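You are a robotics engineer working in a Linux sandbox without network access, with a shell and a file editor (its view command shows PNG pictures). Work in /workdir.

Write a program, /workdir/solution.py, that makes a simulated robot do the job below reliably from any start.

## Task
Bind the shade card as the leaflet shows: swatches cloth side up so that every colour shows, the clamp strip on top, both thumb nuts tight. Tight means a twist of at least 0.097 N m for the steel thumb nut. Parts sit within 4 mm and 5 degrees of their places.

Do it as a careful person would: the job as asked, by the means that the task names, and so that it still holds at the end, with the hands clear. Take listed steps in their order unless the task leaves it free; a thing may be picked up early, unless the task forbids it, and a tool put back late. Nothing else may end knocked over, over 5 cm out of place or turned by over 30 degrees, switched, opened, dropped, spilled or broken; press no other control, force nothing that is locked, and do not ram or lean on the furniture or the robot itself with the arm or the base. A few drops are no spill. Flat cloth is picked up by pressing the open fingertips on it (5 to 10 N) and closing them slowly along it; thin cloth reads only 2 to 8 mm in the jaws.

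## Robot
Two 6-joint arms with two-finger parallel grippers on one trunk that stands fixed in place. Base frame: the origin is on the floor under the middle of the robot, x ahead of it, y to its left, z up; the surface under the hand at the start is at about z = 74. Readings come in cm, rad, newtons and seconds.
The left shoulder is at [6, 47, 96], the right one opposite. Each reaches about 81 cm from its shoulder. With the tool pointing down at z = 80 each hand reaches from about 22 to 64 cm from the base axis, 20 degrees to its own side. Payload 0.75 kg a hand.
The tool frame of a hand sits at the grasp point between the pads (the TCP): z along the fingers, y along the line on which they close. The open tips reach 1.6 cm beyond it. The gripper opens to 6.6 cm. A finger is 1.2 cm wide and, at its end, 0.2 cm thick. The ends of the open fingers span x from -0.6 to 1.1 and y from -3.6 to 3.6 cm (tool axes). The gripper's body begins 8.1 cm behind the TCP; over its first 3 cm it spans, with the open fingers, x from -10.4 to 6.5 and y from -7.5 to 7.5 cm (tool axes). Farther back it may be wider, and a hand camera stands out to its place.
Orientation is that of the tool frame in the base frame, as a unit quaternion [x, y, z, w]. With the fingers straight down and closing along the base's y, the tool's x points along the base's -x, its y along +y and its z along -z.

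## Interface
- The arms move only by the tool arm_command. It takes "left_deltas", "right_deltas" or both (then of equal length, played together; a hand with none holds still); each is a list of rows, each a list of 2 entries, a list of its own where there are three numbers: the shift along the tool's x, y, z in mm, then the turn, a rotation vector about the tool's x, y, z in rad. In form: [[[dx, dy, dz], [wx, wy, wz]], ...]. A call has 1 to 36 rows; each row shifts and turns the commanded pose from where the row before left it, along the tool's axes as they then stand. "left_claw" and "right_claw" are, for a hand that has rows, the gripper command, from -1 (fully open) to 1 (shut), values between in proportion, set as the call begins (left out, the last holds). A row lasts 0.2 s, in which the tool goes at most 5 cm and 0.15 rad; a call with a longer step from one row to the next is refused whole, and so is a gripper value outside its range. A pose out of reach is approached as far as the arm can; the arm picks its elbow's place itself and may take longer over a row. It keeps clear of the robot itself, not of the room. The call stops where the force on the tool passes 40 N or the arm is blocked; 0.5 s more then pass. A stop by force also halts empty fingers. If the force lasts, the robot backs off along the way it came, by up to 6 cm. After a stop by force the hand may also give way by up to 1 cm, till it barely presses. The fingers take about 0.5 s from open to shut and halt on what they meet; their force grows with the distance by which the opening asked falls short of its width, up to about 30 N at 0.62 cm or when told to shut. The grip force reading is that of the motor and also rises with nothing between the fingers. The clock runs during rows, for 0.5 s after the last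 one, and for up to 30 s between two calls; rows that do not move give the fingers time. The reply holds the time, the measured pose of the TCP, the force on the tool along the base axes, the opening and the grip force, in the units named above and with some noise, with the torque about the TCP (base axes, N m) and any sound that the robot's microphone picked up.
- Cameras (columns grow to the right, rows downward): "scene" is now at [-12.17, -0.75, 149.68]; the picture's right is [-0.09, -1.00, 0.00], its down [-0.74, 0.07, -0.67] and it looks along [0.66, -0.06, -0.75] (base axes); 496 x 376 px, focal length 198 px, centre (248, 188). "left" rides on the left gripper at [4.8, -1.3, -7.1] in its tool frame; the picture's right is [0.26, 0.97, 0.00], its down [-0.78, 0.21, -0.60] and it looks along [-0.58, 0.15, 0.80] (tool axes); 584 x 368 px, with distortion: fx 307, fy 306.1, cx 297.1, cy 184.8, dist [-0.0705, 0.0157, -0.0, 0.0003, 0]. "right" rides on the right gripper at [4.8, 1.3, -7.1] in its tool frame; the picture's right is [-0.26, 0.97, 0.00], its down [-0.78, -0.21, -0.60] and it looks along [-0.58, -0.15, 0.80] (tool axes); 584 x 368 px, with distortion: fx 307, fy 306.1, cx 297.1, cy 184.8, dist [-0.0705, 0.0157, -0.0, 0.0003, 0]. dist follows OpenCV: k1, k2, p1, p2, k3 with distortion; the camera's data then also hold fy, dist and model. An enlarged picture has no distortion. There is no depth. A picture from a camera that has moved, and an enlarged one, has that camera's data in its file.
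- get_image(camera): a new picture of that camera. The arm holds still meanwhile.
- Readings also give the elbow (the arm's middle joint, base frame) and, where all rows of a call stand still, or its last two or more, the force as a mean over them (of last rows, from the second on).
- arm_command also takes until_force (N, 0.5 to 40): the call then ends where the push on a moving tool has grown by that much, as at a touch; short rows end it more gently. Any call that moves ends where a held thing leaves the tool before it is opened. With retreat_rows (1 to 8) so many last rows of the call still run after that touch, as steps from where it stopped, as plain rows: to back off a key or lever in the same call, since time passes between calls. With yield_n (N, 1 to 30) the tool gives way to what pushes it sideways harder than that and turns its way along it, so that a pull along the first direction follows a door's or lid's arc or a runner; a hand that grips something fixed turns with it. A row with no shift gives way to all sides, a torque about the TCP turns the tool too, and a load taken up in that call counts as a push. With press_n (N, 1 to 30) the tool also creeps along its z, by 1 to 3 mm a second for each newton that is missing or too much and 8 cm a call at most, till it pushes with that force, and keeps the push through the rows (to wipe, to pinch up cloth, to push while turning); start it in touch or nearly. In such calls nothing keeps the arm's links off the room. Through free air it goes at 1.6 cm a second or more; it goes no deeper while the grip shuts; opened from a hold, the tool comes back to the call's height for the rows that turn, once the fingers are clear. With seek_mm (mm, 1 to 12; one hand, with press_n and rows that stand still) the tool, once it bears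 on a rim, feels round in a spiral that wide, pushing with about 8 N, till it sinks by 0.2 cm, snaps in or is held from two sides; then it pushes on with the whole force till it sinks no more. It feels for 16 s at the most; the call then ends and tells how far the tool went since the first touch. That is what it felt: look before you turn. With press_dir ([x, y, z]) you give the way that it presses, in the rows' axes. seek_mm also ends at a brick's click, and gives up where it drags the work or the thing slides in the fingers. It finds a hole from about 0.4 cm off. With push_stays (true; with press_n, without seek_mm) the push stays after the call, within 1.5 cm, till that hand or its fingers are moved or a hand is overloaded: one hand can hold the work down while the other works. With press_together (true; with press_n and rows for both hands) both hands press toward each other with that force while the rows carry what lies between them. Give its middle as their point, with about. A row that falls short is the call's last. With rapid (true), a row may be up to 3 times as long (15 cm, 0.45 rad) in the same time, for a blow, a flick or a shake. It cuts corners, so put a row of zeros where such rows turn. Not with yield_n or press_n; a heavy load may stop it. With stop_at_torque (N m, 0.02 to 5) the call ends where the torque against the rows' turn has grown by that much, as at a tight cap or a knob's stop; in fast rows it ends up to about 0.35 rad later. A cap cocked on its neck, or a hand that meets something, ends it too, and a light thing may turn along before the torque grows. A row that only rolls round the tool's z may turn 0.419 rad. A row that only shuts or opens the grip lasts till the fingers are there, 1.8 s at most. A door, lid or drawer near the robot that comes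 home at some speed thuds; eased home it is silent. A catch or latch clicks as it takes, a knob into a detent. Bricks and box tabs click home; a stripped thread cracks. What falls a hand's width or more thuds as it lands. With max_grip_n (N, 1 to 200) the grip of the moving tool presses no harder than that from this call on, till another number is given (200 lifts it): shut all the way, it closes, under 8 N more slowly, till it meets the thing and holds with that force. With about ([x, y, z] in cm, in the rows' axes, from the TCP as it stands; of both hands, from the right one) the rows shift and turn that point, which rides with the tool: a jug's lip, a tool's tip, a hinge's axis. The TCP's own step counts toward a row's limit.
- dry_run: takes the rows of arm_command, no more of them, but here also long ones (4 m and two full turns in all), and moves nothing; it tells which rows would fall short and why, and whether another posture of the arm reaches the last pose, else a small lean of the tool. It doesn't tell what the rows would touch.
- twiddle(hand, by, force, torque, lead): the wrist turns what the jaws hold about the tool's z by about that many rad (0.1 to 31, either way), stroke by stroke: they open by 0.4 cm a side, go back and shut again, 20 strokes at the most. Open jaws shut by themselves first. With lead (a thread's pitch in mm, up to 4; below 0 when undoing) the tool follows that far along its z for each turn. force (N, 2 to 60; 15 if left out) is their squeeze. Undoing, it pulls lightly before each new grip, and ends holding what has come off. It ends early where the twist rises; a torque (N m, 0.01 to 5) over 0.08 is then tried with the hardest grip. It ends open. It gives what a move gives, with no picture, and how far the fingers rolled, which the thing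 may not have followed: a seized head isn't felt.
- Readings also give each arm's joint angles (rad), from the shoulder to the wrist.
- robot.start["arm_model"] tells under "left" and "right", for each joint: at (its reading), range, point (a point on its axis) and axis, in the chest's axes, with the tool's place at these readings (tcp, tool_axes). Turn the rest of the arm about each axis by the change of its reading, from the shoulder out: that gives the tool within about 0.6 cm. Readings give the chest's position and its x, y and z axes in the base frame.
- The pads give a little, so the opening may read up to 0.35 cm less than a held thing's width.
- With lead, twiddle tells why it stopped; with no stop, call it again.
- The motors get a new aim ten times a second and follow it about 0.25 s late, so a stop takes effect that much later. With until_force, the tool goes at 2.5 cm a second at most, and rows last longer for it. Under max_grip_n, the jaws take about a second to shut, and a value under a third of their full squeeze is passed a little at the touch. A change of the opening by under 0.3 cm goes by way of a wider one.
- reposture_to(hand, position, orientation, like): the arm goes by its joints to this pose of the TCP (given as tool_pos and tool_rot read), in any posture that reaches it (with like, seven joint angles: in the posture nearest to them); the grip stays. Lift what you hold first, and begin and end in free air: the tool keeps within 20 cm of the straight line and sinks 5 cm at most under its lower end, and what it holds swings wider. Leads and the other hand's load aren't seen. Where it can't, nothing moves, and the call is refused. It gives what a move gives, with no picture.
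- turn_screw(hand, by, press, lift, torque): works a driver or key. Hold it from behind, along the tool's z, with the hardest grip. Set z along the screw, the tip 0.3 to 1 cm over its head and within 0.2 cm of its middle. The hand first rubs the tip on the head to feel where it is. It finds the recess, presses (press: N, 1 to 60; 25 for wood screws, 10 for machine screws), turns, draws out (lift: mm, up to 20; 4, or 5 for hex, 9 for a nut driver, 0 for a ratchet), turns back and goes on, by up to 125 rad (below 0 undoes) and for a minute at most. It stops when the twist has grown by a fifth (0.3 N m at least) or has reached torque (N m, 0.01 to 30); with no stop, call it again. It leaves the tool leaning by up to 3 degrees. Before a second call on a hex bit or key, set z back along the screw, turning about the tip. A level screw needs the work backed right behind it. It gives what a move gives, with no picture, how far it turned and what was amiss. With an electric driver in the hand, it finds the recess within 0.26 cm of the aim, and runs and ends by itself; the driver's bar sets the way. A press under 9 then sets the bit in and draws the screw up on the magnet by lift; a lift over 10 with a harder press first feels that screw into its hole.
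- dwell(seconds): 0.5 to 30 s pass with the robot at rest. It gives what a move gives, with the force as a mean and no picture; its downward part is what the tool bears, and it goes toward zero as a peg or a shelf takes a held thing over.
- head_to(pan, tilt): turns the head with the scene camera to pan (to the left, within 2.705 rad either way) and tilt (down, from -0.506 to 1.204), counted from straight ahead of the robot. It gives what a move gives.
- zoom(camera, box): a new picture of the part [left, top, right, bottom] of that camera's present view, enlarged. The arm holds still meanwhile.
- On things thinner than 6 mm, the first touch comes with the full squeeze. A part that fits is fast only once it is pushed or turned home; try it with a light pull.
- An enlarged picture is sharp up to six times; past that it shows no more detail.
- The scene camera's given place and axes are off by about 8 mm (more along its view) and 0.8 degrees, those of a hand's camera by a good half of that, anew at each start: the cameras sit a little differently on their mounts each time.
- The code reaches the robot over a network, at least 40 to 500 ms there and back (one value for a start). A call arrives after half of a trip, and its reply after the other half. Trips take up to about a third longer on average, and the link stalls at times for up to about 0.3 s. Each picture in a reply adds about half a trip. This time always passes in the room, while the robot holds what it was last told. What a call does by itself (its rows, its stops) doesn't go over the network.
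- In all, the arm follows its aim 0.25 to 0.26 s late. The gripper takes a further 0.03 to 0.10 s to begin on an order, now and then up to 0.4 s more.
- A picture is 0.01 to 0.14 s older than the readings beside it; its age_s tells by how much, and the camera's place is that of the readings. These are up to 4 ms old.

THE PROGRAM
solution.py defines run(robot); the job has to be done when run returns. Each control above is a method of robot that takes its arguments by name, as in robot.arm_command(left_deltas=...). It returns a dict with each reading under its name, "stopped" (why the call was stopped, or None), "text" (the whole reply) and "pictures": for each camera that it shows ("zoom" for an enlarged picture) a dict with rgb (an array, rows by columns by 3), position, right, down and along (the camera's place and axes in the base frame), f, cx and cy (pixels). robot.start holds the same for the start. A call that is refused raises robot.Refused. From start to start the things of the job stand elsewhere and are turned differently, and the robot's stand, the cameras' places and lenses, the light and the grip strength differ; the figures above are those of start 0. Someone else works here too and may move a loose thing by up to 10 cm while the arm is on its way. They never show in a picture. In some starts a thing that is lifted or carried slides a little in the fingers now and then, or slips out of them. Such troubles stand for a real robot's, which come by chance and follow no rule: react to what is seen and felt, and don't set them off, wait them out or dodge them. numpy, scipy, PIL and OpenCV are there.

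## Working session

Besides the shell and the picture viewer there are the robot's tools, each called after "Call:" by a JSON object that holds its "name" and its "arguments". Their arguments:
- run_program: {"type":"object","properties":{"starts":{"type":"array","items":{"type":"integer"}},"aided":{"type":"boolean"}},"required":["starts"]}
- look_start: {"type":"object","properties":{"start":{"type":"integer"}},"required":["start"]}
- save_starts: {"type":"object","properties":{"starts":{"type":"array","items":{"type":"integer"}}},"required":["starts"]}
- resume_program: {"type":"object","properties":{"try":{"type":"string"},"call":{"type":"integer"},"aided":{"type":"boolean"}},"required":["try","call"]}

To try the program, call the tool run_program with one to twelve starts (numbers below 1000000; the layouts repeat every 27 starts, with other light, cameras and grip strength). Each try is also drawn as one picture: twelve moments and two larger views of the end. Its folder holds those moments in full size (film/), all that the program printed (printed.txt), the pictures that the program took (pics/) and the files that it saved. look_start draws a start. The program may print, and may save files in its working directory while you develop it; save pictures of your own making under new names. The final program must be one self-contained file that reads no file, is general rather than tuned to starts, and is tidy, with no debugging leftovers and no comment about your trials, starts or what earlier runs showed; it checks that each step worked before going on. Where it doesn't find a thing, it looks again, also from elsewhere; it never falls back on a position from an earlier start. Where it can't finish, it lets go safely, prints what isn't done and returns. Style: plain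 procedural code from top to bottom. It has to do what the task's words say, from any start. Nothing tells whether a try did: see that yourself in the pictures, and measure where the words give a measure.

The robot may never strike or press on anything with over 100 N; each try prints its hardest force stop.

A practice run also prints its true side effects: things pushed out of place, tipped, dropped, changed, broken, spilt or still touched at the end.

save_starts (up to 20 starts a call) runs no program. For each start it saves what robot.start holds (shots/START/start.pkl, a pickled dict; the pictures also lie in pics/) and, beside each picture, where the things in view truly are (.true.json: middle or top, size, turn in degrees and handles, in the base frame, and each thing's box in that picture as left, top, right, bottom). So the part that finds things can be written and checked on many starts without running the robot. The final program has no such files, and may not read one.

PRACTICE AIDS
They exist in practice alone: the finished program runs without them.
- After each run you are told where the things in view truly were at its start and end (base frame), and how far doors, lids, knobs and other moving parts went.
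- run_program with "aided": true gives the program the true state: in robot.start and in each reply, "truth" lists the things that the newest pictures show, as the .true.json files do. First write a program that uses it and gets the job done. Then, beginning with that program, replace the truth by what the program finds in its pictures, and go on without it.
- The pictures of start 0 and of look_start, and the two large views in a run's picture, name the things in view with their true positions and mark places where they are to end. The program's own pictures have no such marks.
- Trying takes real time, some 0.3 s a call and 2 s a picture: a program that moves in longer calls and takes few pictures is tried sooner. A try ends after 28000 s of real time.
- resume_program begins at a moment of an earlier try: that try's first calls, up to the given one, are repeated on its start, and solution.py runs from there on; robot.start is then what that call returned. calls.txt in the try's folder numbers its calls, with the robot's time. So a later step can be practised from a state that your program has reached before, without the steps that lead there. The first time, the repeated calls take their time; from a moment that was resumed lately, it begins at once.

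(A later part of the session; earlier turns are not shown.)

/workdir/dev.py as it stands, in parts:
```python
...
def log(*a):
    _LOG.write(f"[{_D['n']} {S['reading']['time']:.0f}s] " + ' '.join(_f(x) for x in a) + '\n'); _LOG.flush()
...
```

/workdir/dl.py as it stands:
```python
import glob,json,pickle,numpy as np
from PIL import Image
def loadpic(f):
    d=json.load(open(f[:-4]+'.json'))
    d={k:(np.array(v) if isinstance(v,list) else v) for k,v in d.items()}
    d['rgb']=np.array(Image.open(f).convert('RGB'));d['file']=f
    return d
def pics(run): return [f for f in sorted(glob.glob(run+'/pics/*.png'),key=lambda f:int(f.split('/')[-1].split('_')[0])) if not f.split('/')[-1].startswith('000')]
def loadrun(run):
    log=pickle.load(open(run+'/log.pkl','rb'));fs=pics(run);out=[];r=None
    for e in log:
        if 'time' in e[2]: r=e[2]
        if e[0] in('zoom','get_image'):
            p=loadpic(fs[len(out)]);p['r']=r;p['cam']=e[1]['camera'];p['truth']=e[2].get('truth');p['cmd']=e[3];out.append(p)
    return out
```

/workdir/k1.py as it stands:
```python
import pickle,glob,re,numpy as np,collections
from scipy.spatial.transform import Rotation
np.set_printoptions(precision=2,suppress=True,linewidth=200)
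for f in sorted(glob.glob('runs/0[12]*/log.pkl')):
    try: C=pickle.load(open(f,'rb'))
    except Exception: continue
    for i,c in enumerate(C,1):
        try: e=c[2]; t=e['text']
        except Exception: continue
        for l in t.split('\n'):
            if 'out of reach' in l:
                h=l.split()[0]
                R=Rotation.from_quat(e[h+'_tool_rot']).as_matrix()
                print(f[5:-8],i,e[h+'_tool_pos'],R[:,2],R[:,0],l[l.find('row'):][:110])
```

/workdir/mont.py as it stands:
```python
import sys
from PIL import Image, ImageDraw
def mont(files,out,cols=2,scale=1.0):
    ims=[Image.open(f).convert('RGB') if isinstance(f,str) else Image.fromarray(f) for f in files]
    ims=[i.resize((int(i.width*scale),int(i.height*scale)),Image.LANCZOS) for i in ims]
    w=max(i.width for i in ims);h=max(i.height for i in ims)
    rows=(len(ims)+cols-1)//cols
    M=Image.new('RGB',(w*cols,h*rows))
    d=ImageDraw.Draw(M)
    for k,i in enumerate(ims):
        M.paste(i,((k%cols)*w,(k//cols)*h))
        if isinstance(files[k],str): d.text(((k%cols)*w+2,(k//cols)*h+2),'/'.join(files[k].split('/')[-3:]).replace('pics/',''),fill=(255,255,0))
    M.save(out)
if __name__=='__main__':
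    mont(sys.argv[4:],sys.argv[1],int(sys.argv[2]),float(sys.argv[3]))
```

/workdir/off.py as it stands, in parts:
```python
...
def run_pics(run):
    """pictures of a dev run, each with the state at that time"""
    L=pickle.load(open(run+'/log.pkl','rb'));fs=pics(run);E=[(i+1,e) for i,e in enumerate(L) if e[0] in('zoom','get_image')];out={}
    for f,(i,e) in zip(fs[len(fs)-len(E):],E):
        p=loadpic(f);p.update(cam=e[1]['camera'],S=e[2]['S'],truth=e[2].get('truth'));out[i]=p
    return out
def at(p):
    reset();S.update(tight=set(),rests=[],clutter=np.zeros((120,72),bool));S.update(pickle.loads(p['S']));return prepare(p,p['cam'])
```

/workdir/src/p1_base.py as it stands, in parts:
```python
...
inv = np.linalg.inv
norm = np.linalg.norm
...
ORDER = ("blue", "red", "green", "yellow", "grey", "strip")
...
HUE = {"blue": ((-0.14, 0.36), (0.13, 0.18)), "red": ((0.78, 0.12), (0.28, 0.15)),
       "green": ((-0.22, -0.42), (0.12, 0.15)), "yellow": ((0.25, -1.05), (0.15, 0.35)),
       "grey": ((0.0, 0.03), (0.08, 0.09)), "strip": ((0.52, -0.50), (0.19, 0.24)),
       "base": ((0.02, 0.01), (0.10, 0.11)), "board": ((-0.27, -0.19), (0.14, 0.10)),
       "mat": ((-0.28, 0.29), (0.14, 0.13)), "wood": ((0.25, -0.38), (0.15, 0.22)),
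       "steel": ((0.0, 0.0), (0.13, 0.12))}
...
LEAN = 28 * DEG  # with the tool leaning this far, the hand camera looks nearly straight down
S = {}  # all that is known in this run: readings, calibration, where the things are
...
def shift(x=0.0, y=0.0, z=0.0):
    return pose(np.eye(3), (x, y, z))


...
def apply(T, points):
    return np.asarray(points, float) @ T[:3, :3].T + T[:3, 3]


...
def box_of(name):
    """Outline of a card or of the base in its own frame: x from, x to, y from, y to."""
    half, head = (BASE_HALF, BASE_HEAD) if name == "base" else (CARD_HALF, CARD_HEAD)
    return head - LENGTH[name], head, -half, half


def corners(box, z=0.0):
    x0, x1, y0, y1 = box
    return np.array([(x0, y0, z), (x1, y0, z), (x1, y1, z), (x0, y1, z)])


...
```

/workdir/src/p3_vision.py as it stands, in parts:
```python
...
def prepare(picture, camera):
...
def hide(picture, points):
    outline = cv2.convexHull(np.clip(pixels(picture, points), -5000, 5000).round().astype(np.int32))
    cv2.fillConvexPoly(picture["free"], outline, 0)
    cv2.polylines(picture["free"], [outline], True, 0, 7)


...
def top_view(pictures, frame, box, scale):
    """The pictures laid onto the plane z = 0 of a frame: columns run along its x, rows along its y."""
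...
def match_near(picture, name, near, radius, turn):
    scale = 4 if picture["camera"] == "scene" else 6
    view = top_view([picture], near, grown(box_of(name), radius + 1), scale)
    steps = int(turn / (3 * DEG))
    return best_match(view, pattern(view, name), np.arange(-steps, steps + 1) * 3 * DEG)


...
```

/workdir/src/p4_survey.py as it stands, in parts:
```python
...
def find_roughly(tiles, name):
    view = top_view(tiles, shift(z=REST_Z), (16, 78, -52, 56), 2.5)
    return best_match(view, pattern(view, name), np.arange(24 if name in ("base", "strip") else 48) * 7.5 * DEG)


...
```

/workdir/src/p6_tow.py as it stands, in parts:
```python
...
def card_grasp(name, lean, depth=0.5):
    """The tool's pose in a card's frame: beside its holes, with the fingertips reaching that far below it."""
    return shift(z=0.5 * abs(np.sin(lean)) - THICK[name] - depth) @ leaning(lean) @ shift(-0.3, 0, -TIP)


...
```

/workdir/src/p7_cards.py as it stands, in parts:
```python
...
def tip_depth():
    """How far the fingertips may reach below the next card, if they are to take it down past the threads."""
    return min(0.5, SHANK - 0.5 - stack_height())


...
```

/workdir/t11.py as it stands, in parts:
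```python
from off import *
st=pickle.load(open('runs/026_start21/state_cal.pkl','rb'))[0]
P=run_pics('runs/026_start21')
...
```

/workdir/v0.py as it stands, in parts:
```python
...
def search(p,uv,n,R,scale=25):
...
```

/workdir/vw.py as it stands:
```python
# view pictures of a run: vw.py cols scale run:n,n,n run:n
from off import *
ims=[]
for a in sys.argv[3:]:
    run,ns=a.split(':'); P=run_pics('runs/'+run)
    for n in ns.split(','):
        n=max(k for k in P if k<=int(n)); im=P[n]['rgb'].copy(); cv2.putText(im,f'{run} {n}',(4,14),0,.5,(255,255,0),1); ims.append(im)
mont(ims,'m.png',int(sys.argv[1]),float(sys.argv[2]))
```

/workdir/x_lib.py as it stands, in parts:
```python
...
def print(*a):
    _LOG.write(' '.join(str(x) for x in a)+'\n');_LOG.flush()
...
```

View /workdir/runs/028_start129/film.png

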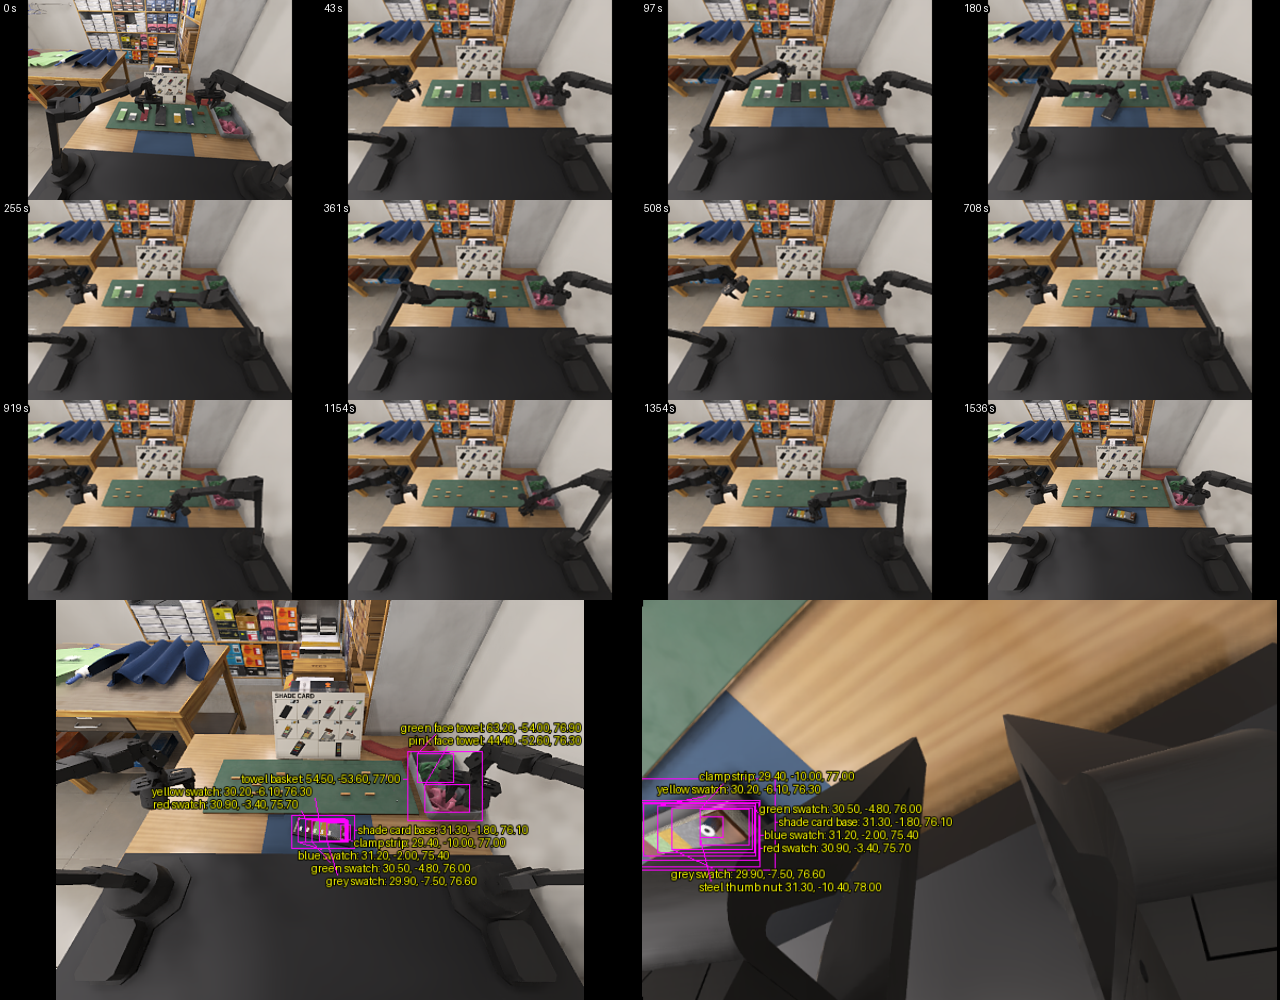

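```bash
cd /workdir; cp -r src src_028; cat > ev.py <<'E'
import sys,re,glob
for d in sorted(glob.glob('runs/'+sys.argv[1]+'_*')):
    o=[];r=0
    for l in open(d+'/log.txt'):
        m=re.match(r'\[(\d+) \d+s\] (.*)',l)
        if not m:continue
        n,t=m.groups();w=t.split()
        if not w:continue
        if w[0] in('lead','push'):o.append(w[0][0].upper()+w[2][0])
        elif w[0]=='take':o.append(w[1][:3])
        elif w[0]=='rubbed':o.append('r')
        elif w[0]=='over':o.append('o')
        elif w[0] in('search','find_base'):o.append(w[0]+'@'+n)
        elif t.startswith('move nut'):o.append('mv@'+n)
        elif w[0]=='spot':o.append('s')
        elif t.startswith('at nut'):o.append('n')
        elif t.startswith('nut ') and w[1] in('first','second'):o.append(w[3].upper())
        elif w[0]=='twist':o.append('t')
        elif w[0]=='STOP' and 'torque' not in t:o.append('STOP@'+n+t[16:70])
        elif w[0]=='TEXT':o.append('@'+n+t[:90])
        elif w[0]=='Traceback':o.append('TRACE@'+n)
    s=' '.join(o)
    for c in 'rst':s=re.sub(rf'\b{c}( {c}\b)+',lambda m:f'{c}{(len(m[0])+1)//2}',s)
    print(d[9:],s)
E
python ev.py 028; python k1.py | grep ^028
```

```text
start108 find_base@33 Ll Ll Ll blu o r red o r2 gre o r yel o gre o r str o r5 o r mv@251 n mv@262 n n o SEATED t3 n o SEATED t2 SEATED t2
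start109 find_base@33 mv@40 n Ll Ll Ll blu o red o gre o yel o gre o r2 str o n o SEATED t2 n o SEATED t3 SEATED t2
start112 find_base@33 Lr Lr Pr blu STOP@75 stopped in row 11 (right hand): the held thing left t search@84 blu STOP@92 stopped in row 8 (right hand): the held thing left th search@101 blu o r red o r2 gre o r2 yel Lr yel o gre o r str o mv@278 n n o r SEATED t4 n o SEATED t9 SEATED t6
start116 find_base@33 mv@37 n Ll Pl blu o r red o r gre o r yel o gre o r5 o r4 o r5 o r4 o r5 gre o r2 str o r n o SEATED t5 n o SEATED t9 SEATED t12
start118 find_base@33 Lr Pr blu o red o gre o yel o r gre o str o r mv@204 n mv@218 n n o r SEATED t3 n o SEATED t3 SEATED t5
start119 find_base@33 Ll Ll blu o red o r2 gre o r yel o gre o r str o n o SEATED t2 mv@279 n n o SEATED t7 SEATED t4
start123 find_base@33 Ll Ll Ll blu o red o r2 gre o r yel o gre o r str o r2 str o s2 mv@238 n n o SEATED t2 n o SEATED t2 SEATED t5
start124 find_base@33 Ll mv@49 n Ll blu o red o r gre o r yel o gre o r2 str o n o SEATED t4 n o SEATED t2 SEATED t3
start126 find_base@33 Lr Pr find_base@59 blu o red o r gre o r2 yel yel yel yel yel o gre o r2 str o n o SEATED t10 n o SEATED t2 SEATED t11
start129 find_base@33 Ll Ll Ll Ll blu o red o gre o yel o r gre o r str o r5 o r6 o r4 str o str o r n o SEATED t6 s n o r n o r n o SEATED t6 SEATED t8
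start132 find_base@33 mv@37 n Ll Ll Pl blu o red o r2 gre o r2 yel o gre o r2 str str str str str str str o n o SEATED t13 s n o SEATED t3 SEATED t3
start133 find_base@33 Ll Ll blu o red o gre o r yel o r gre o r str o n o SEATED t4 n o SEATED t6 SEATED t6
028_start112 42 [26.61, 7.03, 78.05] [ 0.33  0.03 -0.94] [-0.93 -0.15 -0.33] row 19 (row 19: the arm would meet the robot's body; short by 0.5 cm and 0.0 rad)
```

```bash
cd /workdir; L(){ sed -n "/$2/,/$3/p" runs/028_start$1/log.txt | cut -c1-150 | sed -E 's/ +/ /g' | head -$4; echo; }; L 132 "take strip" "over" 40; L 126 "take yellow" "over" 30; L 112 "take blue" "over" 40
```

```text
[211 544s] take strip 0.00 right [ 56.59 -30.38 78.01] h3.0 t152.0
[215 560s] see_card strip 1.00 1 [ 0. -0.07 0.01 0.57 -0.12 -0.18]
[217 563s] see_card strip 1.00 1 [ 0. -0.04 -0.01 0.38 0.05 0.12]
[220 568s] at grasp [ 0.03 -0.04 0.11 0.06 0.17 -0.34]
[224 576s] in hand 0.00 [-0.01 -0. -0.07 -0.39 -3.35 0.42]
[224 576s] tips [0.56 0.8 ] [0.06 0.18 0.36 0. 0. 0.11]
[229 591s] base candidate [29.75 -9.13 75.25] h-93.7 t0.0 True 0.98 [ 0.21 0.1 -0.01 0. -0.01 -0.02]
[229 591s] base candidate [29.95 -9.21 75.7 ] h-94.0 t6.0 True 0.85 [ 0.15 -0.2 -0.02 0.01 -0.02 0.03]
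[229 591s] see_base right 0.91
[229 591s] base [29.75 -9.13 75.25] h-93.8 t0.0 err [-0.08 0.29 0.05 0. 0.01 -0.77]
[229 591s] take strip 0.00 right [ 56.59 -30.38 78.01] h3.0 t152.0
[231 596s] see_card strip 1.00 1 [-0.19 -0.02 0.01 0.46 0.19 0.04]
[233 598s] see_card strip 1.00 1 [-0. -0.06 -0.02 0.53 0.05 -0. ]
[235 602s] at grasp [ 0.02 0.09 0.06 -0.22 -0.1 0.15]
[239 610s] in hand 0.00 [-0. 0.01 -0.09 -0.14 -4.48 -0.02]
[239 610s] tips [0.58 0.7 ] [ 0.06 0.04 -0. -0. -0.01 0.24]
[244 625s] base candidate [29.73 -9.11 75.22] h-93.7 t0.0 True 0.96 [ 0.18 0.1 -0.01 0. -0.01 -0. ]
[244 625s] base candidate [29.98 -9.16 75.74] h-94.0 t6.0 True 0.74 [ 0.16 -0.23 -0.01 0.01 -0.02 0.01]
[244 625s] see_base right 0.90
[244 625s] base [29.73 -9.11 75.22] h-93.7 t0.0 err [-0.1 0.27 0.02 0. -0.01 -0.7 ]
[244 625s] take strip 0.00 right [ 56.59 -30.38 78.01] h3.0 t152.0
[246 630s] see_card strip 1.00 1 [-0.14 -0.01 0.02 0.2 0.24 0.03]
[248 632s] see_card strip 1.00 1 [ 0.01 -0.04 -0.02 0.34 0.39 -0.08]
[251 638s] at grasp [-0.12 0.04 0. -0.28 -0.1 -0.09]
[255 646s] in hand 0.00 [ 0.02 0. -0.08 -0. -4.38 -0.06]
[255 646s] tips [0.62 0.7 ] [ 0.07 0.07 -0. -0. 0.01 0.24]
[260 661s] base candidate [29.76 -9.13 75.25] h-93.7 t0.0 True 0.98 [ 0.2 0.09 -0.01 0. -0.01 -0.03]
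[260 661s] base candidate [29.98 -9.22 75.72] h-94.0 t6.1 True 0.86 [ 0.14 -0.2 -0.02 0.01 -0.02 0.01]
[260 661s] see_base right 0.92
[260 661s] base [29.76 -9.13 75.25] h-93.7 t0.0 err [-0.07 0.31 0.05 0. 0.02 -0.74]
[260 661s] take strip 0.00 right [ 56.59 -30.38 78.01] h3.0 t152.0
[262 666s] see_card strip 1.00 1 [-0.13 -0.01 -0. 0.31 -0.15 -0.14]
[264 668s] see_card strip 1.00 1 [ 0.03 -0.02 0.01 0.61 0.28 0.01]
[267 674s] at grasp [-0.04 -0.06 0.02 0.07 0. -0.16]
[271 682s] in hand 0.00 [-0.01 0.01 -0.13 -0.02 -3.74 0.19]
[271 682s] tips [0.59 0.81] [ 0.07 0.03 -0.05 -0. -0.02 0.22]
[276 696s] base candidate [29.74 -9.11 75.23] h-93.7 t0.0 True 0.95 [ 0.18 0.1 -0.01 0. -0.01 -0.01]
[276 696s] base candidate [29.98 -9.17 75.76] h-94.0 t6.0 True 0.76 [ 0.15 -0.23 -0.01 0.01 -0.02 -0.02]
[276 696s] see_base right 0.89
[276 696s] base [29.74 -9.11 75.23] h-93.7 t0.0 err [-0.09 0.28 0.03 0.01 0. -0.73]

[135 323s] take yellow 0.00 right [ 53.66 -16.8 77.41] h-0.4 t152.0
[139 339s] see_card yellow 0.95 1 [ 0.65 2.11 -0.18 -20.97 0.6 -0.03]
[139 339s] take yellow 0.00 right [ 54.34 -14.44 77.19] h10.2 t146.0
[141 343s] see_card yellow 1.00 1 [-0.19 -0.07 0.14 -1.53 -0.04 -0.3 ]
[143 346s] see_card yellow 1.00 1 [ 0.07 0.04 -0.05 -0.34 0.27 -0.04]
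[147 352s] at grasp [ 0.46 -0.15 -0.6 0.51 0.9 0.29]
[149 355s] take yellow 0.00 right [ 54.22 -14.42 77.27] h10.6 t145.0
[151 358s] see_card yellow 1.00 1 [-0.08 -0.03 0.04 -0.06 -0.14 0.1 ]
[153 360s] see_card yellow 1.00 1 [ 0.08 0.01 -0.03 0.29 0.31 -0.04]
[158 368s] at grasp [ 0.42 0.17 -0.43 0.27 0.53 0.48]
[160 371s] take yellow 0.00 right [ 54.22 -14.42 77.3 ] h10.5 t145.3
[162 374s] see_card yellow 0.95 1 [-0.25 -0.56 -0.23 18.76 1.71 -3.79]
[164 376s] see_card yellow 1.00 1 [ 0.19 0.06 0.05 3.24 -1.13 0.37]
[169 384s] at grasp [ 0.45 0.08 -0.35 0.11 0.37 0.06]
[171 387s] take yellow 1.49 right [ 54.88 -15.24 77.98] h-4.6 t179.1
[173 392s] see_card yellow 0.93 1 [-0.19 -0.01 0.13 0.19 0.54 0.4 ]
[175 394s] see_card yellow 0.87 2 [-0.01 0.03 -0.06 0.57 -0.34 -0.11]
[179 400s] at grasp [-0. 0.1 0.01 -0.01 -0.18 -0.06]
[183 408s] in hand 0.99 [-0.05 0.01 -0.02 0.15 -0.09 -0.33]
[183 408s] tips [0.44 0.58] [-0.1 0.49 0.2 0. 0. 5.13]
[186 410s] in hand 0.95 [ 0.02 -0. -0.01 0.29 -0.09 -0.07]
[186 410s] tips [0.46 0.53] [-0.17 0.01 0.03 0. 0. -5.5 ]
[191 419s] over [ 0.08 -0.11 3.66 -0.18 -0.29 -0.1 ]

[66 171s] take blue 0.00 right [ 58.01 -19.07 77.41] h-0.5 t152.0
[68 176s] see_card blue 0.97 1 [ 0.05 0.04 0.13 -0.47 -1.12 -0.09]
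[70 178s] see_card blue 1.00 1 [-0.01 0.01 -0.05 0.25 0.19 0.02]
[73 183s] at grasp [-0.12 0.01 -0. 0.07 -0.15 0.2 ]
[75 188s] STOP arm_command stopped in row 11 (right hand): the held thing left the tool; the commanded pose is now the measured one
[81 198s] base candidate [29.12 -8.38 75.2 ] h-95.2 t0.0 True 0.95 [ 0.18 0.04 0.01 -0. 0.02 -0. ]
[81 198s] base candidate [29.59 -8.52 75.77] h-95.2 t6.5 True 0.85 [ 0.08 -0.5 -0. 0. -0. -0.24]
[81 198s] see_base right 0.90
[81 198s] base [29.12 -8.38 75.2 ] h-95.2 t0.0 err [-0.27 -0.02 0. -0. 0.02 0.77]
[84 203s] search blue 0.81 [ 60.1 -19.2 76.4] h0.0 t0.0
[84 203s] take blue 0.00 right [ 58.82 -19.12 77.41] h0.0 t152.0
[86 209s] see_card blue 0.96 1 [-0.3 0.02 0.13 -0.67 -0.78 -0.44]
[88 212s] see_card blue 1.00 1 [ 0. -0.03 -0.06 0.19 -0.06 0.02]
[90 215s] at grasp [ 0.04 0.08 0.02 -0.14 0.16 0.02]
[92 219s] STOP arm_command stopped in row 8 (right hand): the held thing left the tool; the commanded pose is now the measured one
[98 229s] base candidate [29.2 -8.46 75.2 ] h-95.2 t0.0 True 0.92 [ 0.12 -0.06 0.01 -0. 0.02 -0.02]
[98 229s] base candidate [29.59 -8.5 75.78] h-95.2 t6.4 True 0.85 [ 0.11 -0.52 -0.01 0. -0. -0.25]
[98 229s] see_base right 0.88
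[98 229s] base [29.2 -8.46 75.2 ] h-95.3 t0.0 err [-0.21 0.06 0. -0. 0.02 0.75]
[101 234s] search blue 0.82 [ 60.1 -19.2 76.4] h0.0 t0.0
[101 234s] take blue 0.00 right [ 58.82 -19.12 77.41] h0.0 t152.0
[103 241s] see_card blue 0.95 1 [-0.26 -0.15 0.13 -0.79 -1.09 -0.68]
[105 244s] see_card blue 1.00 1 [ 0.02 0.02 -0.02 0.2 0.15 0.01]
[109 250s] at grasp [ 0.09 -0.04 -0.08 -0.13 0.19 0.14]
[113 258s] in hand 0.98 [-0.05 0.02 0.01 0.2 -1.56 0.05]
[113 258s] tips [0.63 0.71] [-0.06 -0.07 -0. 0. -0.02 0. ]
[117 265s] over [ 0.03 -0. 3.69 0.13 -0.14 0.18]
```

```bash
cd /workdir; L(){ sed -n "/$2/,/$3/p" runs/028_start$1/log.txt | cut -c1-170 | sed -E 's/ +/ /g' | head -$4; echo; }; L 126 "MARK cal" "take blue" 30; python vw.py 3 1 028_start132:223,224 028_start126:52,139,183,186
```

```text
[35 76s] MARK cal
[37 86s] base candidate [49.17 -5.06 76.4 ] h-170.5 t0.0 True 0.89 [ 0.09 -0. 0. -0. -0. 0.84]
[37 86s] see_base right 0.86
[37 86s] base [49.17 -5.06 76.4 ] h-169.7 t0.0 err [-0.33 0.65 0. -0. -0. 0.34]
[37 86s] lead 0.00 right [49.36 -7.13 78.7 ] h30.3 t180.0 23 of 48 [30.69 -8.52 76.7 ] h-171.1 t0.0
[42 106s] moved base [ 30.82 -10.82 78.76] cmd- [0.32 0.71 1.38] F [3.8, 3.2, -5.6] w 0.47 27.50
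[47 113s] base candidate [30.94 -8.7 76.4 ] h-177.1 t0.0 True 1.00 [ 0.18 0.04 0.01 -0. 0. 0.64]
[47 113s] base candidate [31. -8.53 75.6 ] h-177.1 t6.8 True 0.69 [ 0.71 0.24 0. -0. 0. 0.78]
[47 113s] see_base right 0.95
[47 113s] base [30.94 -8.7 76.4 ] h-176.4 t0.0 err [-0.42 0.04 0. -0. 0. -0.45]
[47 113s] push 0.31 right [ 48.4 -14.13 77.16] h-176.4 t162.0 31 of 31 [28.3 -6.08 75.2 ] h-93.2 t0.0
[52 140s] moved base [35.53 10.67 77.47] cmd- [0.57 0.62 2.02] F [0.0, 0.8, -0.9] w 0.38 0.10
[55 148s] base candidate [ 32.22 -10.72 75.2 ] h-87.9 t0.0 False 0.13 [-0.65 -0.45 0. 0. 0. -2.43]
[55 148s] base candidate [33.57 -9.68 75.85] h-90.9 t7.5 False 0.75 [ 0.3 -0.1 -0.01 0. -0. 1.58]
[55 148s] see_base right -0.10
[55 148s] base [33.57 -9.68 75.85] h-89.3 t7.5 err [-0.31 0.32 0.65 7.55 -0.14 -0.33]
[59 153s] find_base 0.89 57.75 161.77
[59 153s] base [ 33.15 -10.55 75.2 ] h-90.0 t0.0 err [ 0.55 -0.11 -0. 0. 0. -1. ]
[61 158s] base candidate [ 33.48 -10.03 75.2 ] h-90.0 t0.0 True 0.67 [ 0.13 0.06 0.02 -0. 0.03 0.31]
[61 158s] base candidate [ 33.94 -10.2 75.89] h-90.0 t7.8 True 0.70 [ 0.03 -0.52 0.01 -0.01 0.01 0.29]
[61 158s] see_base right 0.63
[61 158s] base [ 33.48 -10.03 75.2 ] h-89.7 t0.0 err [ 0.04 0.23 0. -0. 0.03 -0.69]
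[61 158s] take blue 0.00 right [ 60.73 -27.45 77.41] h-0.2 t152.0
```

View /workdir/m.png

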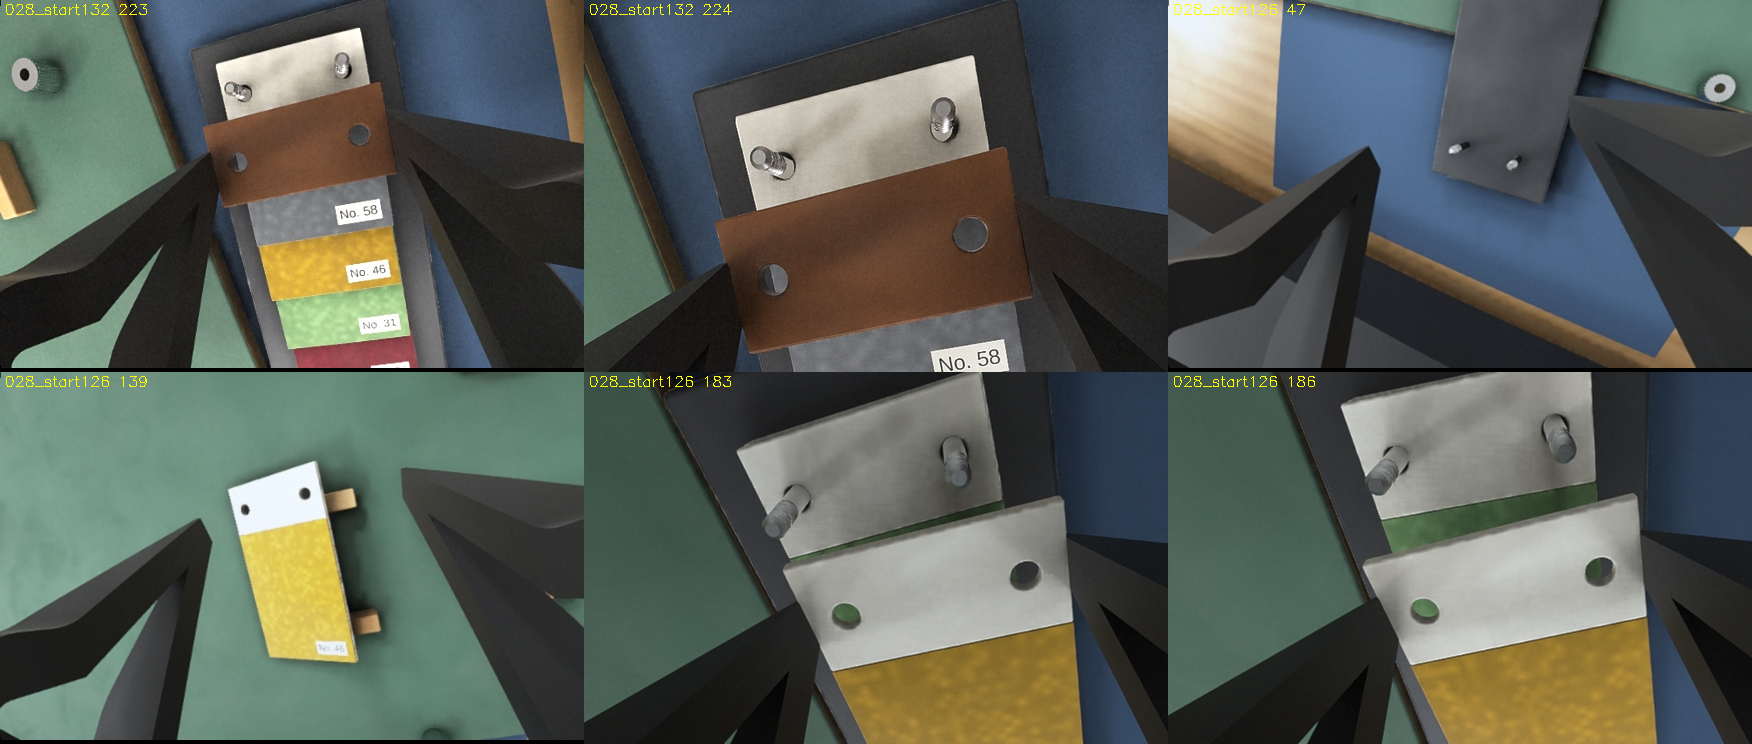

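```bash
cd /workdir; cat > t13.py <<'E'
from off import *
import re
for d in sorted(glob.glob('runs/028_*')+glob.glob('runs/026_*')):
    t=open(d+'/log.txt').read()
    if 'take strip' not in t:continue
    P=run_pics(d);o=[]
    for name in ORDER:
        n=int(re.search(r'\[(\d+) \d+s\] in hand',t[t.index('take '+name):])[1])
        p=at(P[n-1]);near=p['tool']@inv(card_grasp(name,LEAN,tip_depth()))
        sc,T=match_near(p,name,near,1.5,0)
        v=top_view([p],T,(-1,1,-1,1) if name=='strip' else (-4,-2,-1,1),6)
        o.append(f"{sc:.2f}"+(f" {np.median(v['hue'].reshape(-1,2),0)}" if name=='strip' or sc<.5 else ''))
    print(d[5:],*o,np.log(S['balance']['right'])[::2],np.log(S['balance']['left'])[::2])
E
python t13.py; L(){ sed -n "/$2/,/$3/p" runs/028_start$1/log.txt | grep -v see_card | cut -c1-150 | sed -E 's/ +/ /g;s/ [0-9]+s\]//' | head -$4; echo; };  L 116 "take grey" "take strip" 42; L 129 "take strip" "MARK" 34
```

```text
026_start10 0.55 0.64 0.68 0.70 0.71 0.23 [ 0.28 -0.32] [ 0.08 -0.11] [-0.06  0.  ]
026_start2 0.57 0.63 0.63 0.73 0.62 0.30 [ 0.32 -0.38] [-0.07 -0.06] [-0.04 -0.04]
026_start20 0.60 0.61 0.65 0.68 0.64 0.23 [ 0.31 -0.38] [-0.04 -0.07] [-0.03 -0.03]
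026_start3 0.56 0.59 0.62 0.70 0.65 0.25 [ 0.31 -0.36] [-0.09 -0.05] [-0.05 -0.03]
026_start5 0.53 0.58 0.60 0.63 0.53 0.24 [ 0.3  -0.37] [-0.06 -0.07] [-0.01 -0.05]
026_start6 0.57 0.55 0.59 0.68 0.69 0.24 [ 0.31 -0.36] [-0.08 -0.04] [-0.02 -0.03]
026_start9 0.53 0.53 0.56 0.62 0.64 0.23 [ 0.29 -0.35] [-0.08 -0.03] [-0.08 -0.02]
028_start108 0.55 0.56 0.57 0.66 0.62 0.27 [ 0.31 -0.37] [-0.04 -0.08] [-0.05 -0.04]
028_start109 0.54 0.55 0.56 0.68 0.63 0.25 [ 0.3  -0.37] [-0.04 -0.07] [-0.03 -0.05]
028_start112 0.54 0.59 0.64 0.41 [ 0.1  -0.92] 0.59 0.28 [ 0.31 -0.38] [-0.06 -0.04] [-0.05 -0.01]
028_start116 0.53 0.56 0.61 0.68 0.60 0.25 [ 0.3  -0.38] [-0.05 -0.06] [-0.04 -0.05]
028_start118 0.57 0.61 0.62 0.68 0.61 0.23 [ 0.28 -0.33] [-0.07 -0.07] [-0.01 -0.06]
028_start119 0.54 0.59 0.64 0.65 0.67 0.26 [ 0.3  -0.35] [-0.07 -0.05] [ 0.   -0.05]
028_start123 0.53 0.56 0.60 0.57 0.53 0.24 [ 0.3  -0.37] [-0.09 -0.06] [-0.02 -0.03]
028_start124 0.54 0.58 0.59 0.63 0.64 0.28 [ 0.31 -0.36] [-0.06 -0.06] [-0.04 -0.06]
028_start126 0.57 0.57 0.60 0.41 [ 0.11 -0.85] 0.57 0.26 [ 0.31 -0.36] [-0.03 -0.08] [-0.01 -0.06]
028_start129 0.54 0.60 0.60 0.68 0.59 0.25 [ 0.3  -0.35] [-0.12 -0.02] [-0.04 -0.04]
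028_start132 0.53 0.57 0.58 0.62 0.52 0.18 [ 0.28 -0.36] [-0.09 -0.05] [-0.04 -0.04]
028_start133 0.53 0.57 0.59 0.65 0.59 0.28 [ 0.31 -0.37] [-0.09 -0.04] [-0.06 -0.03]
[169 take grey 0.00 left [50.38 27.11 77.71] h-3.3 t152.0
[176 at grasp [-0.1 0.07 0.13 -0.05 0. -0. ]
[181 in hand 0.95 [-0.21 0.02 0.13 -2.83 -0.57 -0.71]
[181 tips [0.49 0.67] [-0.15 -0.24 -0.26 0. 0. -0.61]
[183 over [-0.01 -0. 3.69 0.23 -0.07 -0.19]
[184 down 0 [ 0.12 0.02 0.65 0.25 -0.42 -0.3 ] 0.35
[185 rubbed 0 [-0.14 -0.07 -0.11 -0.29 0.22 -0.23] 0.35
[186 down 0 [ 0.08 0.08 0.84 -0.04 -0.46 0.12] 0.58
[187 rubbed 0 [ 0.1 0.12 0.82 0.12 -0.45 0.16] 0.58
[190 down 1 [ 0.11 0.02 0.83 -0.05 -0.54 -0.22] 0.58
[191 rubbed 1 [ 0.14 0.07 0.84 0.1 -0.8 0.22] 0.58
[194 down 2 [ 0.1 0.02 0.84 0.15 -0.61 -0. ] 0.58
[195 rubbed 2 [ 0.13 0.04 0.82 -0.06 -0.81 0.18] 0.58
[198 down 3 [ 0.01 0.03 0.81 0.04 -0.55 0.14] 0.58
[199 rubbed 3 [ 0.14 0.05 0.82 0.1 -0.8 0.22] 0.58
[205 in hand 0.94 [ 0. 0.02 -0.01 -0.89 0.1 0.25]
[205 tips [0.64 0.78] [ 0.05 0.04 -0.04 0. 0. -0.26]
[210 over [-0.15 -0.18 3.73 -0. 0.25 -0.34]
[211 down 0 [-0.09 0.01 0.2 -0.11 0.03 0.03] 0.35
[212 down 0 [ 0.19 0.11 0.88 0.02 -0.66 0.17] 0.58
[213 rubbed 0 [ 0.2 0.09 0.91 0.13 -1.01 0.43] 0.58
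[216 down 1 [ 0.14 0.03 0.91 0.21 -0.65 0.06] 0.58
[217 rubbed 1 [ 0.14 0.07 0.93 0.29 -0.73 0.07] 0.58
[220 down 2 [-0.01 0.02 0.9 0.22 -0.47 -0.01] 0.58
[221 rubbed 2 [ 0.07 0.01 0.85 -0.11 -0.68 -0.03] 0.58
[224 down 3 [ 0.08 0.03 0.9 0.13 -0.74 0.03] 0.58
[225 rubbed 3 [ 0.09 0.02 0.96 0.2 -0.57 -0.28] 0.58
[231 in hand 0.90 [ 0.01 -0.01 0.01 0.1 -2.31 0.31]
[231 tips [0.74 0.65] [0.09 0.01 0.04 0. 0. 0.02]
[236 over [-0.12 -0.03 3.64 -0.11 0.26 -0.11]
[237 down 0 [ 0.18 0.13 0.8 0.2 -0.39 0.01] 0.35
[238 rubbed 0 [-0.18 -0.2 -0.09 -0.32 0.07 -0.01] 0.35
[239 down 0 [ 0.07 0.01 0.85 -0.08 -0.37 0.01] 0.58
[240 rubbed 0 [ 0.2 0.09 0.84 -0.25 -0.62 0.46] 0.58
[243 down 1 [ 0.14 0.06 0.84 0.13 -0.6 0.22] 0.58
[244 rubbed 1 [ 0.06 0.06 0.9 0.21 -0.79 0.64] 0.58
[247 down 2 [ 0.07 0.03 0.91 0.11 -0.52 -0.12] 0.58
[248 rubbed 2 [ 0.08 0.04 0.9 0.18 -0.69 0.39] 0.58
[251 down 3 [ 0.07 0.04 0.86 0.28 -0.35 -0.07] 0.58
[252 rubbed 3 [ 0.09 0.13 0.87 0.37 -0.67 0.27] 0.58
[257 in hand 0.94 [-0.01 0. -0. 0.59 -0.27 -0.02]
[257 tips [0.68 0.72] [-0.02 0.11 0.04 0. 0. 0.02]

[196 take strip 0.00 right [ 58.31 -33.24 78.01] h0.2 t152.0
[206 at grasp [-0.02 0.08 0.12 -0.15 0.06 -0.09]
[210 in hand 0.95 [-0.01 -0. -0.11 -0.24 -5.76 -0.04]
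[210 tips [0.49 0.7 ] [0.17 0.44 0.13 0. 0. 0.37]
[213 in hand 0.95 [-0.01 0.01 -0.04 -0.28 -1.77 -0.13]
[213 tips [0.46 0.65] [-0.01 0.1 -0.4 0. 0. -2.4 ]
[217 over [ 0.03 -0.04 3.89 -0.08 -0.07 -0.01]
[218 down 0 [-0.13 0.03 0.85 0.03 0.27 0.12] 0.35
[219 rubbed 0 [-0. -0.07 0.3 -0.09 0.18 0.3 ] 0.35
[220 down 0 [-0.04 -0.03 0.79 -0.18 -0.08 0.38] 0.58
[221 rubbed 0 [-0.08 -0.01 0.69 0.01 0.2 0.53] 0.58
[224 down 1 [-0.04 -0.05 0.71 0.04 0.38 0.22] 0.58
[225 rubbed 1 [-0.06 -0.03 0.69 0.07 0.38 0.06] 0.58
[228 down 2 [-0.01 -0.02 0.66 -0.09 0.2 0.18] 0.58
[229 rubbed 2 [-0.03 -0.01 0.65 -0.14 0. 0.56] 0.58
[232 down 3 [ 0.04 0.01 0.67 0.08 -0.04 -0.14] 0.58
[233 rubbed 3 [0. 0.02 0.67 0.16 0.22 0.57] 0.58
[239 in hand 0.92 [ 0.05 0. 0.41 0.01 -3.92 0.11]
[239 tips [0.43 0.65] [ 0.2 0.07 -0.08 0. 0. -0.34]
[244 over [ 0.09 0.13 3.97 -0.01 -0.02 0.01]
[245 down 0 [-0.1 0.18 0.98 0.22 0.42 -0.27] 0.35
[246 rubbed 0 [-0.53 0.19 0.86 0.49 1.37 -0.02] 0.35
[249 down 1 [-0.11 -0.04 0.68 0.29 0.44 0.35] 0.35
[250 rubbed 1 [-0.07 -0.13 0. -0.15 0.15 0.63] 0.35
[251 down 0 [-0.1 -0.13 1.06 -0.49 0.26 0.59] 0.58
[252 rubbed 0 [-0.15 -0.1 1.07 -0.32 0.53 0.88] 0.58
[255 down 1 [-0.02 -0.08 1.03 -0.34 0.03 0.35] 0.58
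[256 rubbed 1 [-0.08 -0.05 1.03 -0.29 0.36 0.79] 0.58
[259 down 2 [-0.11 0.13 1.05 -0.08 0.39 0.49] 0.58
[260 rubbed 2 [-0.13 0.14 1.07 0.12 0.26 0.36] 0.58
[263 down 3 [0.02 0.08 1.07 0.17 0.11 0.12] 0.58
[264 rubbed 3 [-0.03 0.08 1.06 0.16 0.51 0.39] 0.58
[270 in hand 0.84 [ 0.06 0. 0.28 0.65 -6.65 0.18]
[270 tips [0.4 0.71] [ 0.21 0.09 -0.01 0. 0. -0.75]
```

```bash
cd /workdir; cat > st.py <<'E'
import sys,re,glob,collections
C=collections.defaultdict(lambda:[0,0])
for r in sys.argv[1:]:
  for d in sorted(glob.glob('runs/'+r+'_*')):
    for l in open(d+'/log.txt'):
        m=re.match(r'\[\d+ \d+s\] (down|rubbed) (\d) \[(.*)\] (\S+)',l)
        if m:
            k=(m[4],int(m[2]),m[1]);C[k][1]+=1;C[k][0]+=float(m[3].split()[2])<=float(m[4])
for s in sorted({k[0] for k in C}):print(s,*[f'{k[2][0]}{k[1]} {v[0]}/{v[1]}' for k,v in sorted(C.items()) if k[0]==s],sep=' | ')
E
python st.py 026 028; cat > t13.py <<'E'
from off import *
import re
for d in sorted(glob.glob('runs/028_*')):
    t=open(d+'/log.txt').read();P=run_pics(d);o=[];t=t[t.index('take strip'):]
    ns=[int(n) for n in re.findall(r'\[(\d+) \d+s\] see_card strip',t)];k=int(re.search(r'\[(\d+) \d+s\] in hand',t)[1])
    T0=pickle.load(open(d+'/state_cal.pkl','rb'))[0]['things']['strip']
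    for n in ns[:2]+[k-1,ns[-1]]:
        p=at(P[n]);near=T0 if n<k-1 else p['tool']@inv(card_grasp('strip',LEAN,tip_depth())) if n==k-1 else S['things']['base']@shift(z=2)
        sc,T=match_near(p,'strip',near,1.5,0)
        v=top_view([p],near,(-.7,.7,-1,1),6)
        o.append(f"{sc:.2f} {norm((T-near)[:3,3]):.1f} {np.median(v['hue'].reshape(-1,2),0)} {np.median(v['rgb'][...,1]):.0f} |")
    print(d[9:],*o)
E
python t13.py
```

```text
0.35 | d0 85/129 | r0 38/44 | d1 3/6 | r1 2/3
0.50 | d0 32/39 | r0 2/7 | d1 4/5 | r1 0/1
0.58 | d0 73/128 | r0 41/55 | d1 1/15 | r1 1/14 | d2 0/13 | r2 3/13 | d3 0/10 | r3 0/10
start108 0.36 0.1 [ 0.32 -0.38] 111 | 0.32 0.1 [ 0.31 -0.36] 94 | 0.27 0.1 [ 0.31 -0.37] 82 | 0.31 0.1 [ 0.32 -0.39] 104 |
start109 0.34 0.2 [ 0.31 -0.38] 107 | 0.29 0.2 [ 0.31 -0.36] 91 | 0.25 0.1 [ 0.3  -0.37] 85 | 0.30 0.1 [ 0.32 -0.38] 96 |
start112 0.41 0.1 [ 0.33 -0.42] 99 | 0.41 0.1 [ 0.33 -0.41] 83 | 0.28 0.1 [ 0.31 -0.38] 75 | 0.33 0.1 [ 0.32 -0.4 ] 98 |
start116 0.36 0.1 [ 0.32 -0.41] 104 | 0.33 0.1 [ 0.31 -0.39] 89 | 0.25 0.1 [ 0.3  -0.38] 77 | 0.30 0.1 [ 0.31 -0.4 ] 98 |
start118 0.32 0.1 [ 0.31 -0.37] 98 | 0.28 0.1 [ 0.31 -0.36] 82 | 0.23 0.2 [ 0.29 -0.35] 74 | 0.34 0.1 [ 0.32 -0.38] 83 |
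start119 0.33 0.2 [ 0.32 -0.38] 121 | 0.27 0.3 [ 0.31 -0.36] 100 | 0.26 0.1 [ 0.3  -0.36] 95 | 0.30 0.1 [ 0.32 -0.37] 113 |
start123 0.35 0.1 [ 0.32 -0.39] 100 | 0.32 0.1 [ 0.31 -0.38] 85 | 0.24 0.1 [ 0.29 -0.36] 85 | 0.32 0.1 [ 0.32 -0.4 ] 98 |
start124 0.40 0.1 [ 0.33 -0.39] 103 | 0.35 0.1 [ 0.32 -0.37] 94 | 0.28 0.1 [ 0.31 -0.36] 83 | 0.35 0.1 [ 0.33 -0.39] 96 |
start126 0.36 0.2 [ 0.32 -0.38] 113 | 0.30 0.3 [ 0.31 -0.36] 89 | 0.26 0.1 [ 0.3  -0.35] 77 | 0.36 0.1 [ 0.33 -0.4 ] 108 |
start129 0.36 0.1 [ 0.32 -0.38] 97 | 0.30 0.1 [ 0.31 -0.35] 92 | 0.25 0.1 [ 0.3  -0.35] 82 | 0.31 0.3 [ 0.33 -0.38] 97 |
start132 0.30 0.1 [ 0.3 -0.4] 99 | 0.28 0.1 [ 0.3  -0.38] 78 | 0.18 0.1 [ 0.28 -0.35] 85 | 0.26 0.1 [ 0.3 -0.4] 93 |
start133 0.36 0.2 [ 0.32 -0.39] 99 | 0.32 0.3 [ 0.31 -0.37] 86 | 0.28 0.1 [ 0.31 -0.37] 73 | 0.32 0.1 [ 0.32 -0.39] 97 |
```

```bash
cd /workdir; cat > t14.py <<'E'
from off import *
import re,collections
H=collections.defaultdict(list)
for d in sorted(glob.glob('runs/028_*')+glob.glob('runs/026_*')):
    P=run_pics(d);st=pickle.load(open(d+'/state_cal.pkl','rb'))[0]
    for n in P:
        if n>35:break
        at(P[n]);S.update({k:st[k] for k in('error','mount','balance')});p=prepare(P[n],P[n]['cam'])
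        for name in ORDER+('wood','board'):
            T=st['things'][name] if name in ORDER else shift(30,30,74) if name=='wood' else st['things']['board']@shift(10,30)
            v=top_view([p],T,(-.7,.7,-1,1) if name=='strip' else (-4,-2,-1,1),6)
            if v['seen'].all():H[name,p['camera']=='scene'].append([*np.median(v['hue'].reshape(-1,2),0),np.median(v['rgb'][...,1])])
for k in sorted(H):print(k,len(H[k]),*np.percentile(H[k],[3,50,97],axis=0).T,HUE[k[0]])
P=run_pics('runs/028_start132');print(P[223]['rgb'][145,300])
E
python t14.py
```

```text
('blue', False) 105 [-0.19 -0.14 -0.04] [0.04 0.21 0.28] [ 81.49 101.33 150.84] ((-0.14, 0.36), (0.13, 0.18))
('blue', True) 80 [-0.12 -0.11 -0.09] [0.18 0.2  0.22] [66.65 75.35 87.58] ((-0.14, 0.36), (0.13, 0.18))
('board', False) 85 [-0.27 -0.25 -0.18] [-0.19 -0.18 -0.13] [125.15 142.41 212.62] ((-0.27, -0.19), (0.14, 0.1))
('board', True) 80 [-0.26 -0.25 -0.24] [-0.18 -0.18 -0.17] [116.63 127.6  152.06] ((-0.27, -0.19), (0.14, 0.1))
('green', False) 60 [-0.25 -0.21 -0.19] [-0.38 -0.33 -0.3 ] [191.6  214.92 238.34] ((-0.22, -0.42), (0.12, 0.15))
('green', True) 80 [-0.25 -0.24 -0.21] [-0.37 -0.36 -0.32] [176.68 194.81 226.91] ((-0.22, -0.42), (0.12, 0.15))
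('grey', False) 101 [-0.07 -0.05 -0.04] [-0.02 -0.01 -0.  ] [130.72 146.11 171.03] ((0.0, 0.03), (0.08, 0.09))
('grey', True) 80 [-0.06 -0.05 -0.04] [-0.02 -0.01 -0.01] [117.97 130.18 153.35] ((0.0, 0.03), (0.08, 0.09))
('red', False) 66 [0.1  0.39 0.64] [-0.04  0.01  0.05] [ 70.38 104.95 201.19] ((0.78, 0.12), (0.28, 0.15))
('red', True) 95 [0.54 0.57 0.59] [0.02 0.04 0.04] [61.02 69.75 81.14] ((0.78, 0.12), (0.28, 0.15))
('strip', False) 61 [0.23 0.34 0.35] [-0.44 -0.42 -0.22] [ 89.12 101.31 119.69] ((0.52, -0.5), (0.19, 0.24))
('strip', True) 80 [0.33 0.39 0.4 ] [-0.46 -0.44 -0.39] [63.48 71.82 87.5 ] ((0.52, -0.5), (0.19, 0.24))
('wood', True) 80 [0.12 0.16 0.17] [-0.33 -0.33 -0.31] [141.63 161.18 190.93] ((0.25, -0.38), (0.15, 0.22))
('yellow', False) 46 [0.01 0.08 0.1 ] [-0.83 -0.58 -0.37] [169.88 203.   240.45] ((0.25, -1.05), (0.15, 0.35))
('yellow', True) 94 [0.16 0.19 0.2 ] [-0.9  -0.87 -0.82] [138.22 155.09 178.96] ((0.25, -1.05), (0.15, 0.35))
[115  76  54]
```

```bash
cd /workdir; cat > t15.py <<'E'
from off import *
import collections
OLD=dict(HUE);NEW=dict(HUE,strip=((.38,-.42),(.15,.2)),red=((.66,.07),(.28,.15)),yellow=((.18,-.87),(.15,.32)),blue=((-.13,.27),(.13,.16)),grey=((-.03,.01),(.08,.09)))
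H=collections.defaultdict(list)
for d in sorted(glob.glob('runs/028_*'))[::2]+sorted(glob.glob('runs/026_*'))[::2]:
    P=run_pics(d);st=pickle.load(open(d+'/state_cal.pkl','rb'))[0]
    at(P[35]);S.update({k:st[k] for k in('error','mount','balance')})
    for name in ORDER:
        for mask in (0,1):
            tiles=[prepare(P[n],'scene') for n in (34,35)]
            if mask:
                for t in tiles:hide(t,apply(st['things'][name],corners(box_of(name))))
            for k,tab in enumerate((OLD,NEW)):
                HUE.update(tab);sc,T=find_roughly(tiles,name)
                H[name,k,mask].append(sc if mask or norm((T-st['things'][name])[:2,3])<1.5 else -1)
for k in sorted(H):print(k,np.percentile(H[k],[0,50,100]),end='\n' if k[1:]==(1,1) else ' ')
E
python t15.py
```

```text
('blue', 0, 0) [0.7  0.78 0.79] ('blue', 0, 1) [0.45 0.48 0.5 ] ('blue', 1, 0) [0.8  0.87 0.9 ] ('blue', 1, 1) [0.46 0.48 0.5 ]
('green', 0, 0) [0.8  0.83 0.87] ('green', 0, 1) [0.48 0.51 0.52] ('green', 1, 0) [0.8  0.83 0.87] ('green', 1, 1) [0.48 0.51 0.52]
('grey', 0, 0) [0.69 0.74 0.79] ('grey', 0, 1) [0.46 0.49 0.54] ('grey', 1, 0) [0.82 0.85 0.9 ] ('grey', 1, 1) [0.46 0.49 0.55]
('red', 0, 0) [0.74 0.76 0.79] ('red', 0, 1) [0.46 0.49 0.49] ('red', 1, 0) [0.83 0.88 0.91] ('red', 1, 1) [0.46 0.49 0.49]
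('strip', 0, 0) [0.57 0.6  0.67] ('strip', 0, 1) [0.11 0.13 0.14] ('strip', 1, 0) [0.81 0.84 0.88] ('strip', 1, 1) [0.28 0.31 0.33]
('yellow', 0, 0) [0.73 0.8  0.82] ('yellow', 0, 1) [0.45 0.49 0.49] ('yellow', 1, 0) [0.83 0.87 0.91] ('yellow', 1, 1) [0.46 0.49 0.49]
```

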